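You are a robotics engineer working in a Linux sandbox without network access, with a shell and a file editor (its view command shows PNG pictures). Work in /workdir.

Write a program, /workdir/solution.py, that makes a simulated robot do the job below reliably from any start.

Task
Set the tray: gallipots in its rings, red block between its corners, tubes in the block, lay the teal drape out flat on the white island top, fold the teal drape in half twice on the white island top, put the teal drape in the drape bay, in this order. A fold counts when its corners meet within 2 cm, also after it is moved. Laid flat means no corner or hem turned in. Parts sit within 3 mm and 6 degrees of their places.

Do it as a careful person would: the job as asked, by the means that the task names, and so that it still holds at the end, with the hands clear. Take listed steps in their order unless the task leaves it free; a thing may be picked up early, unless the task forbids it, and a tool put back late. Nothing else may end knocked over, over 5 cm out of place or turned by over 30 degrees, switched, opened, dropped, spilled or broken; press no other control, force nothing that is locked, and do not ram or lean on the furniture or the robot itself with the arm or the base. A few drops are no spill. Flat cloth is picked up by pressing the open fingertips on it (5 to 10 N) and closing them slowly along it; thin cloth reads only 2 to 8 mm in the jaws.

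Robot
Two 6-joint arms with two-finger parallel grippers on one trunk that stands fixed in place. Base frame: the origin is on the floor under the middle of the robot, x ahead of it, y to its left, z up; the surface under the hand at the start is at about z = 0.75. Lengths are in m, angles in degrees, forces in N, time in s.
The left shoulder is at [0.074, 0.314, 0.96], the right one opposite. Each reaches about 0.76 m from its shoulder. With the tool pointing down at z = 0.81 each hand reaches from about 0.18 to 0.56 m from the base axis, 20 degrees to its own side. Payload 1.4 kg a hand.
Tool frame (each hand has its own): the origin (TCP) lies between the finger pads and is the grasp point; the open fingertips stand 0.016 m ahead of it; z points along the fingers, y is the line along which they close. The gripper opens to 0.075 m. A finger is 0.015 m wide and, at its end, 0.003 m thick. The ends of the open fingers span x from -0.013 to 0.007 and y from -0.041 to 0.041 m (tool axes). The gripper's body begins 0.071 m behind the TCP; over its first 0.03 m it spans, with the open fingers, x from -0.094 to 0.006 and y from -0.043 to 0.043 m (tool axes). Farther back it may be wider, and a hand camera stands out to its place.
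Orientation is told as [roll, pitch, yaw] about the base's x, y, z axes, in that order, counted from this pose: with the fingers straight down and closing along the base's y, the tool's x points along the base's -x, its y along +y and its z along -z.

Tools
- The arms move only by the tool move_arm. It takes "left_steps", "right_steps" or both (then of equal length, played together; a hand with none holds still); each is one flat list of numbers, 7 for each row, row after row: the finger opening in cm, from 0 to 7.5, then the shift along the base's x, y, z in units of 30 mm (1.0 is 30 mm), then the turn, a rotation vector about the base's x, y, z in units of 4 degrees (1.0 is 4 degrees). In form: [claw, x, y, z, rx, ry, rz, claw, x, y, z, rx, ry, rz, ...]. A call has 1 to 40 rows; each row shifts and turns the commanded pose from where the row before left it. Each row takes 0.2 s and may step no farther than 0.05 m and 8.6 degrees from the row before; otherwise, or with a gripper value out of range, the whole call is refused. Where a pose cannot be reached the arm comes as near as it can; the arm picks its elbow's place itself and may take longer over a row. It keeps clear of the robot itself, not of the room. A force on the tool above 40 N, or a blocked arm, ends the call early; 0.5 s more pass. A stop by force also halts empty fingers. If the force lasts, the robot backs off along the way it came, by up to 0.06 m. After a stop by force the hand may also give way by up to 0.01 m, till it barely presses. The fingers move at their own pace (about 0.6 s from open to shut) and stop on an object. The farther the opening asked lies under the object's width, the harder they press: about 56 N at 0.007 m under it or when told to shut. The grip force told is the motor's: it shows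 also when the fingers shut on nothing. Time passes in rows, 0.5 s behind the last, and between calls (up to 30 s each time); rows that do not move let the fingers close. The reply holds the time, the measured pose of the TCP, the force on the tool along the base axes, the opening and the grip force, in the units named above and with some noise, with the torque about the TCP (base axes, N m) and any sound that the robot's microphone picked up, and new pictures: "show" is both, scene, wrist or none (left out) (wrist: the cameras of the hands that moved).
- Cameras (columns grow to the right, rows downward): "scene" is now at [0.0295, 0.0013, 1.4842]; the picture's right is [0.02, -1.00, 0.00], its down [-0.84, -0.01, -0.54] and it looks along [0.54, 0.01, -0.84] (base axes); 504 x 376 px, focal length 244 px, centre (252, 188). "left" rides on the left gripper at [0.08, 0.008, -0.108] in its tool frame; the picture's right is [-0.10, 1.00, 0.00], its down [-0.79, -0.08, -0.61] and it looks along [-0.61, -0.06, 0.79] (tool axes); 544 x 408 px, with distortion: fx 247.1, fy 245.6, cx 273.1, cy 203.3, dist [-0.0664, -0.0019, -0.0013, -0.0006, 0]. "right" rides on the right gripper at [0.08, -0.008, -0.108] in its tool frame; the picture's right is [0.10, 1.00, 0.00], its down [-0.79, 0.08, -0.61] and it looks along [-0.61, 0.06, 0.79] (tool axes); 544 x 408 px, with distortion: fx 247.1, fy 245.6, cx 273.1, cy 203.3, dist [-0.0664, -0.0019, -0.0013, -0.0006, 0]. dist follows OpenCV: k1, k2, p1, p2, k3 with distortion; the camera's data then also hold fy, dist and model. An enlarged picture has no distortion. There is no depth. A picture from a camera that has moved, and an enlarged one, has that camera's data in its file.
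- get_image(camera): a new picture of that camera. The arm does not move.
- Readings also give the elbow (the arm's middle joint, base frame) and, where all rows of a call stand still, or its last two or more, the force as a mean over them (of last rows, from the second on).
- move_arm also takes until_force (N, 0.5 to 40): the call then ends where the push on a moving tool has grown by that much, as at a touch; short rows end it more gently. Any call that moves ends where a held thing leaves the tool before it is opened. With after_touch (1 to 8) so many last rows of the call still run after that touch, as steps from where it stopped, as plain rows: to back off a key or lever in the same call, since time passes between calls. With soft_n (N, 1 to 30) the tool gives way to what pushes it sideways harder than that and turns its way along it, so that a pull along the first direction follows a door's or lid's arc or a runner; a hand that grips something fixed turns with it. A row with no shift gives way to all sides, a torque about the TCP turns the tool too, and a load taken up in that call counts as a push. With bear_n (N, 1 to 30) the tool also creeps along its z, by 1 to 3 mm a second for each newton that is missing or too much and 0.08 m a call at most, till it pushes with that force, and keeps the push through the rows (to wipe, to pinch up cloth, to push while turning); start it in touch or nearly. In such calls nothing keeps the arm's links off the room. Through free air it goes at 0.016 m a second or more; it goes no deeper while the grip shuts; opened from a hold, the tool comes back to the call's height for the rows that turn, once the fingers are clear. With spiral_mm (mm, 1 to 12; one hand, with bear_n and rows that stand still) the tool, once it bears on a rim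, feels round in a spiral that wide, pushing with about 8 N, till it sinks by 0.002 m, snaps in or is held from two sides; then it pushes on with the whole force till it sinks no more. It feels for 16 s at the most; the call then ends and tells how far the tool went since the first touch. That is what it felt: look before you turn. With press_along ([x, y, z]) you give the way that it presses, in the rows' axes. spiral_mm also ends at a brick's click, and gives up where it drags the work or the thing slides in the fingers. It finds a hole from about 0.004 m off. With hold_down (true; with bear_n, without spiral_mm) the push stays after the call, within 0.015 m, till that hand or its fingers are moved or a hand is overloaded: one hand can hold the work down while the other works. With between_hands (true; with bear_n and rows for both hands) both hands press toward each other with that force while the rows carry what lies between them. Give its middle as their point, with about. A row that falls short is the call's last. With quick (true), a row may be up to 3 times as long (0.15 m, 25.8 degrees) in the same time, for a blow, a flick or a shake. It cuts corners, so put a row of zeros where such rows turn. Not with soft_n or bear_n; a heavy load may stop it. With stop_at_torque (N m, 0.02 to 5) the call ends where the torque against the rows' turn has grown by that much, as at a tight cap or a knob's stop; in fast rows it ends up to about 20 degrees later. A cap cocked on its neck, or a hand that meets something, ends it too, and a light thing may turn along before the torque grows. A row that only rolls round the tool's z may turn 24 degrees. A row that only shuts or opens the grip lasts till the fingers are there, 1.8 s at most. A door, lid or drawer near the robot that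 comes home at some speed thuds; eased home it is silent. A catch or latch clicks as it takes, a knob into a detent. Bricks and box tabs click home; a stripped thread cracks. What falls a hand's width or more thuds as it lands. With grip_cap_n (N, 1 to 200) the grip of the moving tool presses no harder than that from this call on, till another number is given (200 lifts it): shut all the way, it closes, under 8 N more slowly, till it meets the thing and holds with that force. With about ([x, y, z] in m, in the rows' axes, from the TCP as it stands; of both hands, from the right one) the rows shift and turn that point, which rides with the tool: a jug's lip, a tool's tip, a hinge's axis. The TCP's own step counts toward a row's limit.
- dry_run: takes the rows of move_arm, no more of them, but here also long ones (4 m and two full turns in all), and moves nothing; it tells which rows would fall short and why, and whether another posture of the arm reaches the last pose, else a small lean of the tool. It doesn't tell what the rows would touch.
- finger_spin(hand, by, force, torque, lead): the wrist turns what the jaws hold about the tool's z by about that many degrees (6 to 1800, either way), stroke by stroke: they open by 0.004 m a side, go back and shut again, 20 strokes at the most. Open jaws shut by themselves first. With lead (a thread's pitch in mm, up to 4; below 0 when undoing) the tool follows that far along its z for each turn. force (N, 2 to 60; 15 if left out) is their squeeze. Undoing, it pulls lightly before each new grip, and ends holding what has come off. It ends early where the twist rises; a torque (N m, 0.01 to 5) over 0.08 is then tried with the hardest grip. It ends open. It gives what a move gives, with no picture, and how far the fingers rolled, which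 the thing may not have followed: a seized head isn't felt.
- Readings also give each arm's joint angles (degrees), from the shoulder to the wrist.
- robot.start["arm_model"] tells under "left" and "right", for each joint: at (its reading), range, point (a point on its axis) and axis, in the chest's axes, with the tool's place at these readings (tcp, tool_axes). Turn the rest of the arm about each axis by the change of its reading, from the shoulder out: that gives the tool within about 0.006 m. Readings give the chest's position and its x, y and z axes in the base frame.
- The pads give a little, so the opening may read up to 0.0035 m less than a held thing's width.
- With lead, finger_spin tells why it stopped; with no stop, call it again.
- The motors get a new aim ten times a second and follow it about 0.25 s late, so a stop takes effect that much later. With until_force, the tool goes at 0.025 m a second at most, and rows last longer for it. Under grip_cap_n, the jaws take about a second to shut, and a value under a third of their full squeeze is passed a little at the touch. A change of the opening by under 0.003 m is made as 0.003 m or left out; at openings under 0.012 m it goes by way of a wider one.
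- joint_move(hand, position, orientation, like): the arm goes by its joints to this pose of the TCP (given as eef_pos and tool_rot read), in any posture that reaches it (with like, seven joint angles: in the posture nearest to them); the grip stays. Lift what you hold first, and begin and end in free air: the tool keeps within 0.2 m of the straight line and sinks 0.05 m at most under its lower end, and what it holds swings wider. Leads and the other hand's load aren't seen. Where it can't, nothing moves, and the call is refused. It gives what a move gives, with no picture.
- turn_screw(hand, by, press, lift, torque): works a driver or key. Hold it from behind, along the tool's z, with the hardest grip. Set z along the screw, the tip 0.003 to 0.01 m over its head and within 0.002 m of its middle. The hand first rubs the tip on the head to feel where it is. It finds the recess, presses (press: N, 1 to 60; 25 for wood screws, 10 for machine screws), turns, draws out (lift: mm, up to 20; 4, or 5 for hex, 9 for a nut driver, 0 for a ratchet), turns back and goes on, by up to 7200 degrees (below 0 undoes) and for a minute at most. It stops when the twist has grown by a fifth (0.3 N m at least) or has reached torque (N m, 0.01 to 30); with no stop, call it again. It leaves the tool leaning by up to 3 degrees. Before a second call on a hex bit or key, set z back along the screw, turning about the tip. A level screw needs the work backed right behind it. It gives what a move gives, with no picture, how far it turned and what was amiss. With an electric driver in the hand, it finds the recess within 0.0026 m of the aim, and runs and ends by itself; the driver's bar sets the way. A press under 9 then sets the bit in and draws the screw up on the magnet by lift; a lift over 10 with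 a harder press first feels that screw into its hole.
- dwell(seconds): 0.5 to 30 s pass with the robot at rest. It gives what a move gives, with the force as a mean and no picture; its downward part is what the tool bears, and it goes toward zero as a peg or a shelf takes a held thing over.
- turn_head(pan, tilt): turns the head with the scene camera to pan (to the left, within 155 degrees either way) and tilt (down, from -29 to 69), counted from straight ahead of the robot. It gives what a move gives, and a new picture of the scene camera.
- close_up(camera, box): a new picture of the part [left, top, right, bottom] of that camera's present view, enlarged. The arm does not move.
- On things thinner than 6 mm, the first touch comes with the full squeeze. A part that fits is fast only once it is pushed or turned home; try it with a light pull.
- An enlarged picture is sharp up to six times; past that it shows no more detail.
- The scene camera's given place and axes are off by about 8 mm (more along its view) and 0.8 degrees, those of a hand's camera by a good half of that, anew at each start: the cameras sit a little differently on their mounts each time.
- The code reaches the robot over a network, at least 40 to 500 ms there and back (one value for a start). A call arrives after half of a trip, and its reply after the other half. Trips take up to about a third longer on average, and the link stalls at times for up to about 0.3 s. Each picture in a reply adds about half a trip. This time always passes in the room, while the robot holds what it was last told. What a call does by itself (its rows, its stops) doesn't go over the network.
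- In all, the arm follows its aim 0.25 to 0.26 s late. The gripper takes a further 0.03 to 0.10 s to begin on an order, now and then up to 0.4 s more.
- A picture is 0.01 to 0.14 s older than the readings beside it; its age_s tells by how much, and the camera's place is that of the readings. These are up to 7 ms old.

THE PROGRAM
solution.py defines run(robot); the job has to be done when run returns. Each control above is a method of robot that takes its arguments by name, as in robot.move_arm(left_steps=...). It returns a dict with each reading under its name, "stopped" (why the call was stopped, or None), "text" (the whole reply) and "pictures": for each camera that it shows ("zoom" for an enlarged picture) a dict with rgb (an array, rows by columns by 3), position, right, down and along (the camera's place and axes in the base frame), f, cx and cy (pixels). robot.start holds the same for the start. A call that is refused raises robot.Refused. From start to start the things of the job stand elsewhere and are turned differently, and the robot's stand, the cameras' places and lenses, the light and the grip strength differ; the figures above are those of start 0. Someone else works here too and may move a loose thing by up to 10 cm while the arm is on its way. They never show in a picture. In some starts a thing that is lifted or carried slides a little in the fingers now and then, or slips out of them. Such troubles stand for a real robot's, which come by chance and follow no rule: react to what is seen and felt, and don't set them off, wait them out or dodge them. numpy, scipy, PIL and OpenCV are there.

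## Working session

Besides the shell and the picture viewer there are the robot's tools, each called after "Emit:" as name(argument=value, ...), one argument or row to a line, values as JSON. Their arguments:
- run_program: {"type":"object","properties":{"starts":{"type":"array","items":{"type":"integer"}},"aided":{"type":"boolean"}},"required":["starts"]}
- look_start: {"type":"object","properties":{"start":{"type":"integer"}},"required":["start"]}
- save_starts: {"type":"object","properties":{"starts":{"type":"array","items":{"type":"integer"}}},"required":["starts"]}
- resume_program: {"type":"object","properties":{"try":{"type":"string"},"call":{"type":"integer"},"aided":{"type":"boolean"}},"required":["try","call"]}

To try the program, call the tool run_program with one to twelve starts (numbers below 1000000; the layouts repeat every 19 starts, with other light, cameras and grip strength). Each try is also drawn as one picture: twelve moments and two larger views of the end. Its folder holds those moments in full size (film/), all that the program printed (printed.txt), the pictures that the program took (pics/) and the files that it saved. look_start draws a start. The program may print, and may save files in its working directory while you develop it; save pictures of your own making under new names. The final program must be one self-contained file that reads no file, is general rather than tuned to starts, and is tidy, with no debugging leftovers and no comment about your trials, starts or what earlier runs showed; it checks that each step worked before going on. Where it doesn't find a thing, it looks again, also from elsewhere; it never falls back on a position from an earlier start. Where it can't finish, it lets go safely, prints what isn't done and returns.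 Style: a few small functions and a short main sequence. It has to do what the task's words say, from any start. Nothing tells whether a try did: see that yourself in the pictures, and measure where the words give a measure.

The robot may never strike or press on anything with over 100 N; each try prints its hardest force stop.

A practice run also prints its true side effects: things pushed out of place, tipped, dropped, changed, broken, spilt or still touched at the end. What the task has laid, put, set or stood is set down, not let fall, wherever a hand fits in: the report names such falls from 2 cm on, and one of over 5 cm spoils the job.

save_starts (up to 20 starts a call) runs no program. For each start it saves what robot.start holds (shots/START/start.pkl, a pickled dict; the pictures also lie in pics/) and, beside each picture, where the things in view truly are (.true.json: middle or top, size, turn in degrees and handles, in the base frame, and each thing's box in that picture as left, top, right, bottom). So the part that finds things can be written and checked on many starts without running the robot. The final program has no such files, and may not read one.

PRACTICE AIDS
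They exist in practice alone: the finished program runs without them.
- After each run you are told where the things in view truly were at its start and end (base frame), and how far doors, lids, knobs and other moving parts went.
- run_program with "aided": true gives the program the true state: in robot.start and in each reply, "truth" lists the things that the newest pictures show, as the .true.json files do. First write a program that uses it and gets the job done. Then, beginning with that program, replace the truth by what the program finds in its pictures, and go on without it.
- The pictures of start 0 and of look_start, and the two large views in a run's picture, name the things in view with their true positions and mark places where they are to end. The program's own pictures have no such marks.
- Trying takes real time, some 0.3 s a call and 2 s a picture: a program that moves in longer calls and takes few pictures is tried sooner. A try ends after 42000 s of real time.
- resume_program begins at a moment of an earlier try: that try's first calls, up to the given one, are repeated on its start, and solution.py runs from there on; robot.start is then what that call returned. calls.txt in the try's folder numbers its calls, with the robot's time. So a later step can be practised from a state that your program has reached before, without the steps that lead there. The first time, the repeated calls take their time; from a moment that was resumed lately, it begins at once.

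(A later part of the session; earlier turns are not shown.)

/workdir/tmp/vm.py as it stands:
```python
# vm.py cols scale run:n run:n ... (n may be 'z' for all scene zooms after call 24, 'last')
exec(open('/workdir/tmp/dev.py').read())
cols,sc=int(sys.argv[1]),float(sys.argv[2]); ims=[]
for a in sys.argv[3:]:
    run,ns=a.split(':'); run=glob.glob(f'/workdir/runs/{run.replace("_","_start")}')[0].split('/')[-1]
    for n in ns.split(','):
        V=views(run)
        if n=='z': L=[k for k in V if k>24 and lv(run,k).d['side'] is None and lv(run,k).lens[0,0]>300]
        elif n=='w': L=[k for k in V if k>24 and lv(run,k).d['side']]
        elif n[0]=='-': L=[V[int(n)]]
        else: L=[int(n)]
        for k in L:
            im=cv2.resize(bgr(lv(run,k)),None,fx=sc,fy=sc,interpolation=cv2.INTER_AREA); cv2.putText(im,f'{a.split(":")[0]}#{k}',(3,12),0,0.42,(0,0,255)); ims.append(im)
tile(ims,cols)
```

```bash
cd /workdir && grep -E "^PEEK " runs/099_start25/log.txt | tr '\n' ' '; grep -E "^PEEK " runs/099_start28/log.txt | head -2 | tr '\n' ' '; grep -E "NOTE (scoop|press|release)" runs/099_start25/log.txt | head -7; grep -E "NOTE (scoop|press|release)" runs/099_start28/log.txt | head -7;  python3 tmp/vm.py 4 0.8 099_25:49,65,93,-1 099_28:$(grep -E "^PEEK " runs/099_start28/log.txt | head -2 | cut -d' ' -f2 | paste -sd,)  099_29:219 099_35:235
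```

```text
PEEK 49 PEEK 57 PEEK 65 PEEK 93 PEEK 101 PEEK 109 PEEK 137 PEEK 145 PEEK 153 PEEK 182 PEEK 190 PEEK 198 PEEK 52 PEEK 83 NOTE press left -0.0037 lean 0 off -0.0011 J3 68
NOTE scoop left 0.0029 taken 0.0339 reach 0.0147
NOTE press right 0.0018 lean 0 off -0.0037 J3 141
NOTE scoop right 0.0032 taken 0.0313 reach 0.0159
NOTE release [([317, 47, 779], 'took', [34, 15], 'z', [0.59, -0.0, -0.81], 'y', [0.81, -0.0, 0.59]), ([313, -279, 778], 'took', [31, 16], 'z', [0.5, 0.01, -0.87], 'y', [0.87, 0.0, 0.5])]
NOTE press left -0.0002 lean 0 off 0.0006 J3 101
NOTE scoop left 0.0029 taken 0.0356 reach 0.0133
NOTE press left -0.0079 lean 42 off -0.0018 J3 58
NOTE press left -0.0003 lean 36 off -0.001 J3 49
NOTE scoop left 0.0021 taken 0.034 reach 0.0168
NOTE press right 0.0011 lean 0 off 0.0001 J3 62
NOTE scoop right 0.0023 taken 0.0351 reach 0.0159
NOTE release [([301, -111, 778], 'took', [34, 17], 'z', [0.51, -0.03, -0.86], 'y', [0.86, 0.01, 0.51]), ([304, -434, 779], 'took', [35, 16], 'z', [0.5, 0.01, -0.87], 'y', [0.87, -0.0, 0.5])]
NOTE press left 0.0045 lean 0 off -0.001 J3 52
```

View /workdir/tmp/m.png

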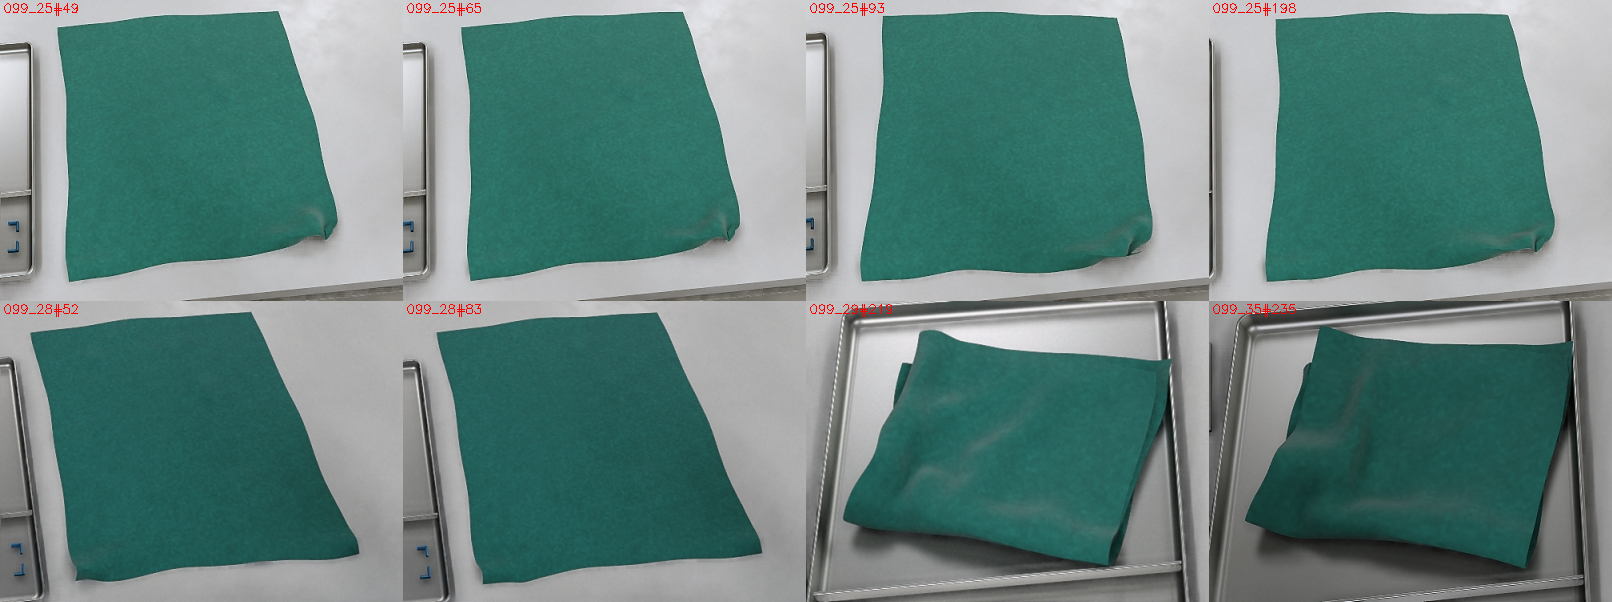

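```bash
cd /workdir && cat dev/p1_base.py
```

```text
"""Sets the transfer tray, then spreads the teal drape, folds it twice and lays it in its bay."""
import cv2
import numpy as np
from scipy.optimize import least_squares
from scipy.spatial.transform import Rotation

TOP = 0.75                     # height of the island top
FLOOR = TOP + 0.004            # height of the tray's floor
UP = np.array([0.0, 0.0, 1.0])
FINGERS_DOWN = np.diag([-1.0, 1.0, -1.0])
OPEN = 0.075


class Failed(Exception):
    """A step did not work, and trying again has not helped."""


class Slipped(Failed):
    """A thing has left its place or the fingers; the step can begin again."""


# ---------------------------------------------------------------- geometry

def turn(vector):
    return cv2.Rodrigues(np.asarray(vector, float))[0]


def turn_between(a, b):
    return Rotation.from_matrix(b[:3, :3] @ a[:3, :3].T).as_rotvec()


def frame(origin, axes=np.eye(3)):
    pose = np.eye(4)
    pose[:3, :3], pose[:3, 3] = axes, origin
    return pose


def shifted(pose, shift, spin=(0, 0, 0)):
    """The pose moved, and turned about its own origin, in base axes."""
    return frame(pose[:3, 3] + shift, turn(spin) @ pose[:3, :3])


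def gap(a, b):
    return np.r_[b[:3, 3] - a[:3, 3], turn_between(a, b)]


def placed(pose, points):
    return np.asarray(points, float) @ pose[:3, :3].T + pose[:3, 3]


def level(xy, z):
    return np.array([xy[0], xy[1], z])


def unit(vector):
    return vector / np.linalg.norm(vector, axis=-1, keepdims=True)


def heading(vector):
    return np.degrees(np.arctan2(vector[1], vector[0]))


def toward(yaw):
    return np.array([np.cos(np.radians(yaw)), np.sin(np.radians(yaw)), 0.0])


def wrapped(angle, period=360):
    return (angle + period / 2) % period - period / 2


def hand_pose(point, yaw, lean=0.0):
    """Tool pose with a level closing line, the fingers leaning towards yaw."""
    return frame(point, turn(UP * np.radians(yaw)) @ turn([0, -np.radians(lean), 0]) @ FINGERS_DOWN)


class View:
    """A picture with its camera: `told` is the camera's pose as read, `pose` the corrected one."""

    def __init__(self, picture, correct, cast):
        axes = np.stack([picture["right"], picture["down"], picture["along"]], axis=1)
        self.told = frame(picture["position"], Rotation.from_matrix(axes).as_matrix())
        self.correct = correct
        self.refresh()
        self.lens = np.array([[picture["f"], 0, picture["cx"] - 0.5],
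                              [0, picture.get("fy", picture["f"]), picture["cy"] - 0.5], [0, 0, 1]])
        self.dist = np.array(picture.get("dist", np.zeros(5)), float)
        self.rgb = (picture["rgb"] / cast).astype(np.float32)
        self.size = np.array(self.rgb.shape[1::-1])

    def refresh(self):
        self.pose = self.correct(self.told)

    @property
    def origin(self):
        return self.pose[:3, 3]

    def project(self, points):
        local = placed(np.linalg.inv(self.pose), points)
        flat = local[..., :2] / np.maximum(local[..., 2:], 1e-3)
        x, y = np.moveaxis(np.clip(flat, -1.6, 1.6), -1, 0)
        k1, k2, p1, p2, k3 = self.dist
        r2 = x * x + y * y
        k = 1 + r2 * (k1 + r2 * (k2 + r2 * k3))
        bent = [x * k + 2 * p1 * x * y + p2 * (r2 + 2 * x * x), y * k + 2 * p2 * x * y + p1 * (r2 + 2 * y * y)]
        return np.stack(bent, axis=-1) * self.lens.diagonal()[:2] + self.lens[:2, 2]

    def local_rays(self, pixels):
        pixels = np.asarray(pixels, float).reshape(-1, 1, 2)
        if not len(pixels):
            return np.zeros((0, 3))
        flat = cv2.undistortPointsIter(pixels, self.lens, self.dist, None, None, (3, 20, 1e-6))[:, 0]
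        return np.c_[flat, np.ones(len(flat))]

    def rays(self, pixels):
        return self.local_rays(pixels) @ self.pose[:3, :3].T

    def on_level(self, pixels, z):
        return meet_level(self.origin, self.rays(pixels), z)

    def shows(self, pixels, margin=3):
        return np.all((pixels > margin) & (pixels < self.size - 1 - margin), axis=-1)

    def sample(self, image, points):
        return sample(image, self.project(points))


def meet_level(origin, rays, z):
    return origin + rays * ((z - origin[2]) / np.minimum(rays[:, 2], -1e-6))[:, None]


def sample(image, pixels):
    """Image values at fractional pixels, which come as rows by columns by 2."""
    pixels = pixels.astype(np.float32)
    return cv2.remap(image, pixels[..., 0], pixels[..., 1], cv2.INTER_LINEAR, borderMode=cv2.BORDER_REPLICATE)


def colour_cast(rgb):
    """A camera's colour cast, judged from the lighter ones of the pixels that are nearly grey."""
    some = rgb[::4, ::4].reshape(-1, 3).astype(float)
    some = some[(some.max(1) < 250) & (some.min(1) > 0.55 * some.max(1)) & (some.min(1) > 50)]
    if len(some) < 200:
        return np.ones(3)
    some = some[some[:, 0] >= np.median(some[:, 0])]
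    return np.median(some / some.mean(1, keepdims=True), axis=0)


# ---------------------------------------------------------------- arms

JOINTS = [0, 1, 3, 4, 5, 6]                                    # the third reading is no joint
FRICTION = np.radians([0.2, 0.55, 0.45, 0.45, 0.4, 0.35])      # how far a moving joint trails its aim
STIFFNESS = np.array([80.0, 80, 80, 20, 10, 10])               # N m / rad
SAG = 0.00015                                                  # m / N by which the arm bends unread
ELBOW_BENT = np.radians(27)
STAND = np.array([0.176, 0.44, 0.858])                          # the arms keep out of this box round the robot
HAND_BALLS = np.array([[0.08, 0, -0.108, 0.026], [0.03, 0, -0.14, 0.015],          # camera and its rod
                       [-0.044, 0.018, -0.112, 0.046], [-0.044, -0.018, -0.112, 0.046],
                       [-0.01, 0.042, -0.09, 0.018], [-0.01, -0.042, -0.09, 0.018], [-0.03, 0, -0.06, 0.035]])
LINK_RADII = (0.06, 0.045, 0.04, 0.04)
NO_BALLS = np.zeros((0, 4))


class Arm:
    """Kinematics of one arm, with the errors of its joint readings and of its camera's mount."""

    def __init__(self, side, start):
        model, chest = start["arm_model"][side], np.array(start["chest position"])
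        self.side = side
        self.zero = np.radians(model["at"])[JOINTS]
        self.limits = np.radians(model["range"])[JOINTS] + np.radians([4, -4])
        self.limits[2, 0] = ELBOW_BENT
        self.points = np.array(model["point"])[JOINTS] + chest
        self.axes = unit(np.array(model["axis"])[JOINTS])
        self.tool = frame(model["tcp"] + chest, Rotation.from_matrix(np.transpose(model["tool_axes"])).as_matrix())
        self.offsets, self.mount = np.zeros(6), np.zeros(6)
        self.lead = np.array([-FRICTION, FRICTION])   # aim minus angle, turning down and up
        self.way = np.zeros(6)
        self.obstacles = NO_BALLS
        self.read(start)
        self.aim, self.opening = self.angles, OPEN

    def read(self, reply):
        axes = Rotation.from_euler("xyz", reply[self.side + "_tool_rot"], degrees=True).as_matrix()
        told = frame(reply[self.side + "_eef_pos"], axes @ FINGERS_DOWN)
        self.angles = np.radians(reply[self.side + "_joint angles"])[JOINTS]
        pose, jacobian = self.forward(self.angles)
        weight = np.array([1, 1, 1, 0.1, 0.1, 0.1])
        self.angles = self.angles + damped_solve(jacobian * weight[:, None], gap(pose, told) * weight, 0.05)
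        self.told = told
        self.width = reply[self.side + "_width"]
        self.force = np.array(reply[self.side + "_contact_force"])

    def chain(self, angles):
        """The joints' points and axes, and the tool's pose, at these joint angles."""
        chain, points, axes = np.eye(4), [], []
        for point, axis, angle in zip(self.points, self.axes, angles - self.zero):
            points.append(placed(chain, point))
            axes.append(chain[:3, :3] @ axis)
            spin = turn(axis * angle)
            chain = chain @ frame(point - spin @ point, spin)
        return np.array(points), np.array(axes), chain @ self.tool

    def forward(self, angles):
        """Tool pose and Jacobian at these joint angles."""
        points, axes, pose = self.chain(angles)
        return pose, np.vstack([np.cross(axes, pose[:3, 3] - points).T, axes.T])

    def hull(self, angles):
        """Balls, as x, y, z and radius, that cover the hand and then the arm."""
        points, _, pose = self.chain(angles)
        links = [np.c_[np.linspace(a, b, 7), np.full(7, radius)]
                 for a, b, radius in zip(points[1:], points[2:], LINK_RADII)]
        return np.vstack([np.c_[placed(pose, HAND_BALLS[:, :3]), HAND_BALLS[:, 3]], *links])

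    def solve(self, pose, angles=None):
        """Joint readings that put the tool at this true pose, and whether they reach it."""
        if angles is None:
            swing = np.radians(self.bearing(pose[:3, 3])) * self.axes[0, 2]
            angles = np.r_[swing, np.radians([25, 95, 50, 90, 0])]
        weight, miss = np.array([1, 1, 1, 0.2, 0.2, 0.2]), 0
        for _ in range(30):
            now, jacobian = self.forward(angles + self.offsets)
            error = gap(now, pose) * weight
            if np.linalg.norm(error) < 5e-5 or abs(miss - np.linalg.norm(error)) < 0.01 * miss:
                break
            miss = np.linalg.norm(error)
            step = damped_solve(jacobian * weight[:, None], error, 0.01)
            angles = np.clip(angles + step * min(1, 0.4 / np.abs(step).max()), *self.limits.T)
        return angles, np.linalg.norm(error) < 1e-3

    def strain(self, pose, other=NO_BALLS, force=0):
        """How awkward a pose is: infinite where it is out of reach or the hand has no room."""
        angles, found = self.solve(pose)
        if not found or np.any(np.abs(angles[:, None] - self.limits) < 0.05) or self.room(angles, force) < 0:
            return np.inf
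        crowding = max(0, 0.045 - ball_gap(self.hull(angles + self.offsets), other))
        return max(0, 50 - np.degrees(angles[2])) + 3000 * crowding

    def reaches(self, *poses):
        return all(self.strain(pose) < np.inf for pose in poses)

    def room(self, angles, force=0):
        """The hand's distance from the robot's stand, from the island and from what stands on it."""
        aim = angles + self.yielding(angles, -UP * force) if force else angles
        told, true = self.hull(aim)[:len(HAND_BALLS)], self.hull(angles + self.offsets)
        stand = (np.abs(told[:, :3]) - told[:, 3:] - STAND).max(1).min()
        return min(stand, (true[:, 2] - true[:, 3]).min() - TOP - 0.006, ball_gap(true, self.obstacles))

    def yielding(self, angles, push):
        """How far the joints' aims have to lie beyond their angles for the tool to push so."""
        return self.forward(angles)[1][:3].T @ push / STIFFNESS

    def bearing(self, point):
        return heading(point - self.points[0])

    def true_tool(self, angles, told, offsets):
        return self.forward(angles + offsets)[0] @ np.linalg.inv(self.forward(angles)[0]) @ told

    @property
    def pose(self):
        return self.true_tool(self.angles, self.told, self.offsets)

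    @property
    def point(self):
        return self.pose[:3, 3]

    def correct_by(self, shift):
        """Takes it that the tool truly lies shifted by so much from where it was thought to be."""
        self.offsets = self.offsets + damped_solve(self.forward(self.angles)[1], np.r_[shift, 0, 0, 0], 0.02)

    def camera_correction(self):
        """A function from the camera's told pose to its true one, for the present posture."""
        angles, told = self.angles, self.told

        def correct(camera, errors=None):
            errors = np.r_[self.offsets, self.mount] if errors is None else errors
            on_tool = shifted(np.linalg.inv(told) @ camera, errors[6:9], errors[9:])
            return self.true_tool(angles, told, errors[:6]) @ on_tool
        return correct

    def aims(self, poses, push):
        """Joint aims that follow the poses, leading friction and pushing with the given force."""
        angles, aims = self.angles, []
        for pose in poses:
            before, angles = angles, self.solve(pose, angles)[0]
            if np.linalg.norm(self.forward(angles + self.offsets)[0][:3, 3] - pose[:3, 3]) > 0.01:
                raise Failed(f"a place is out of the {self.side} arm's reach")
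            self.way = np.clip(self.way + (angles - before) / np.radians(0.06), -1, 1)
            lead = (self.lead[0] * (1 - self.way) + self.lead[1] * (1 + self.way)) / 2
            aims.append(angles + lead + self.yielding(angles, push))
        self.goal = angles
        return aims

    def learn_lead(self):
        self.aim = self.angles + np.clip(self.aim - self.angles, -0.035, 0.035)
        short = np.clip(self.goal - self.angles, -0.01, 0.01) * 0.6
        self.lead += np.outer([1, 0], short * (self.way < -0.5)) + np.outer([0, 1], short * (self.way > 0.5))
        self.lead = np.clip(self.lead, np.array([-3 * FRICTION, -FRICTION]), np.array([FRICTION, 3 * FRICTION]))

    def row(self, aim, opening):
        step = gap(self.forward(self.aim)[0], self.forward(aim)[0])
        self.aim = aim
        return [opening * 100, *(step[:3] / 0.03), *(np.degrees(step[3:]) / 4)]


def ball_gap(some, others):
    gaps = np.linalg.norm(some[:, None, :3] - others[:, :3], axis=2) - some[:, 3:] - others[:, 3]
    return gaps.min(initial=1.0)


def damped_solve(matrix, wanted, damping):
    return matrix.T @ np.linalg.solve(matrix @ matrix.T + damping ** 2 * np.eye(len(wanted)), wanted)


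def steps_needed(a, b, shift, degrees):
    step = gap(a, b)
    return max(1, int(np.ceil(max(np.linalg.norm(step[:3]) / shift, np.degrees(np.linalg.norm(step[3:])) / degrees))))


class Rig:
    """The robot: moves its arms along true poses and takes pictures with corrected cameras."""

    def __init__(self, robot):
        self.robot = robot
        self.left, self.right = self.arms = [Arm(side, robot.start) for side in ("left", "right")]
        self.head_errors = np.zeros(6)
        self.casts = {camera: colour_cast(picture["rgb"]) for camera, picture in robot.start["pictures"].items()}
        self.scene = self.view(robot.start["pictures"]["scene"])
        self.eyes = {arm: (self.view(robot.start["pictures"][arm.side], arm), arm.pose) for arm in self.arms}

    def other(self, arm):
        return self.right if arm is self.left else self.left

    def hull_beside(self, arm):
        other = self.other(arm)
        return other.hull(other.angles + other.offsets)

    def view(self, picture, arm=None):
        if arm:
            return View(picture, arm.camera_correction(), self.casts[arm.side])
        return View(picture, self.correct_head, self.casts["scene"])

    def correct_head(self, camera, errors=None):
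        errors = self.head_errors if errors is None else errors
        return camera @ frame(errors[:3], turn(errors[3:]))

    def call(self, tool, **arguments):
        reply = getattr(self.robot, tool)(**arguments)
        for arm in self.arms:
            if arm.side + "_eef_pos" in reply:
                arm.read(reply)
        return reply

    def look(self, arm=None):
        """A whole picture from this arm's camera, or from the head's."""
        camera = arm.side if arm else "scene"
        view = self.view(self.call("get_image", camera=camera)["pictures"][camera], arm)
        if not arm:
            self.scene = view
        return view

    def zoom(self, points, arm=None):
        """A picture from this arm's camera, or from the head's, enlarged to hold these points."""
        whole = self.scene
        if arm:
            whole, hand = self.eyes[arm]
            points = placed(hand @ np.linalg.inv(arm.pose), points)
        pixels, size = whole.project(points), whole.size
        half = size / 2 * np.clip((np.ptp(pixels, axis=0) / size).max(), 1 / 6, 1)
        middle = np.clip((pixels.min(0) + pixels.max(0)) / 2, half, size - half)
        box = [int(round(edge)) for edge in (*(middle - half), *(middle + half))]
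        return self.view(self.call("close_up", camera=arm.side if arm else "scene", box=box)["pictures"]["zoom"], arm)

    def play(self, aims, openings=None, **options):
        """Sends the arms through joint aims; returns why they were stopped, or None."""
        if self.clearance(aims) < 0.008:
            raise Failed("the arms would get in each other's way")
        rows, longest = {arm: [] for arm in aims}, (0.14, 24) if options.get("quick") else (0.047, 8)
        for index in range(len(next(iter(aims.values())))):
            ends = {arm: (arm.aim, aims[arm][index]) for arm in aims}
            parts = max(steps_needed(arm.forward(a)[0], arm.forward(b)[0], *longest) for arm, (a, b) in ends.items())
            for arm, (a, b) in ends.items():
                opening = openings[arm][index] if openings else arm.opening
                rows[arm] += [arm.row(a + (b - a) * (part + 1) / parts, opening) for part in range(parts)]
                arm.opening = opening
        for first in range(0, len(next(iter(rows.values()))), 40):
            steps = {arm.side + "_steps": np.ravel(rows[arm][first:first + 40]).tolist() for arm in aims}
            reply = self.call("move_arm", **steps, **options)
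            halted = [arm for arm in aims if reply["stopped"] or f"{arm.side} hand out of reach" in reply["text"]]
            for arm in halted:
                arm.aim, arm.way = arm.angles, np.zeros(6)
            if halted:
                return reply["stopped"] or "out of reach"
        return None

    def clearance(self, aims):
        """How near the arms come to each other on their way through these joint aims."""
        count = len(next(iter(aims.values())))
        hulls = [[arm.hull(angles + arm.offsets) for angles in aims.get(arm, [arm.angles] * count)] for arm in self.arms]
        return min(map(ball_gap, *hulls))

    def move(self, paths, speed=0.18, push=(0, 0, 0), learn=True, **options):
        """Takes each arm in straight lines through its poses, all in step."""
        last, poses = {arm: arm.pose for arm in paths}, {arm: [] for arm in paths}
        for index in range(len(next(iter(paths.values())))):
            count = max(steps_needed(last[arm], paths[arm][index], speed * 0.2, 7.5) for arm in paths)
            for arm in paths:
                step = gap(last[arm], paths[arm][index])
                poses[arm] += [shifted(last[arm], step[:3] * part, step[3:] * part)
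                               for part in np.arange(1, count + 1) / count]
                last[arm] = paths[arm][index]
        stopped = self.play({arm: arm.aims(poses[arm], np.array(push)) for arm in paths}, **options)
        if learn and not stopped and not np.any(push):
            for arm in paths:
                arm.learn_lead()
        return stopped

    def travel(self, goals, **options):
        """Swings each arm through the free air to its pose, round its own base and evenly in height."""
        if not all(arm.solve(pose)[1] for arm, pose in goals.items()):
            raise Failed("a place is out of reach")
        ends = {arm: (arm.angles, arm.solve(pose)[0]) for arm, pose in goals.items()}
        count = max(max(steps_needed(arm.pose, goals[arm], 0.033, 5.5), int(np.abs(b - a).max() / 0.11))
                    for arm, (a, b) in ends.items())
        paths = {arm: [arm.forward(angles + arm.offsets)[0] for angles in np.linspace(a, b, count + 1)[1:]]
                 for arm, (a, b) in ends.items()}
        for arm, path in paths.items():
            for pose, z in zip(path, np.linspace(arm.point[2], path[-1][2, 3], count + 1)[1:]):
                pose[2, 3] = z
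        return self.move(paths, speed=0.23, **options)

    def settle(self, poses, within=0.001, tries=4):
        """Repeats a move until friction leaves the tools no farther off than that."""
        for _ in range(tries):
            off = {arm: [pose] for arm, pose in poses.items() if np.linalg.norm(pose[:3, 3] - arm.point) > within}
            if not off or self.move(off):
                break

    def press(self, arm, pose, force):
        """Presses on a surface that is expected at this pose; returns how much lower it was felt."""
        self.move({arm: [shifted(pose, UP * 0.012)]}, speed=0.1)
        stages = [(0.009, 0), (0.006, 0), (0.003, 0), (0, 0), (0, 1 / 3), (0, 2 / 3), (0, 1)]
        self.play({arm: [arm.aims([shifted(pose, UP * z)], -UP * force * part)[0] for z, part in stages]})
        lower = pose[2, 3] - arm.point[2] - force * SAG
        arm.correct_by(UP * lower)
        return lower

    def feel_top(self, arm, pose, force):
        """Presses till the surface is felt where it is expected."""
        for _ in range(3):
            if abs(self.press(arm, pose, force)) < 0.004:
                return

    def grip(self, arms, opening, steps=1, **options):
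        openings = {arm: np.linspace(arm.opening, opening, steps + 1)[1:] for arm in arms}
        return self.play({arm: [arm.aim] * steps for arm in arms}, openings, **options)
```

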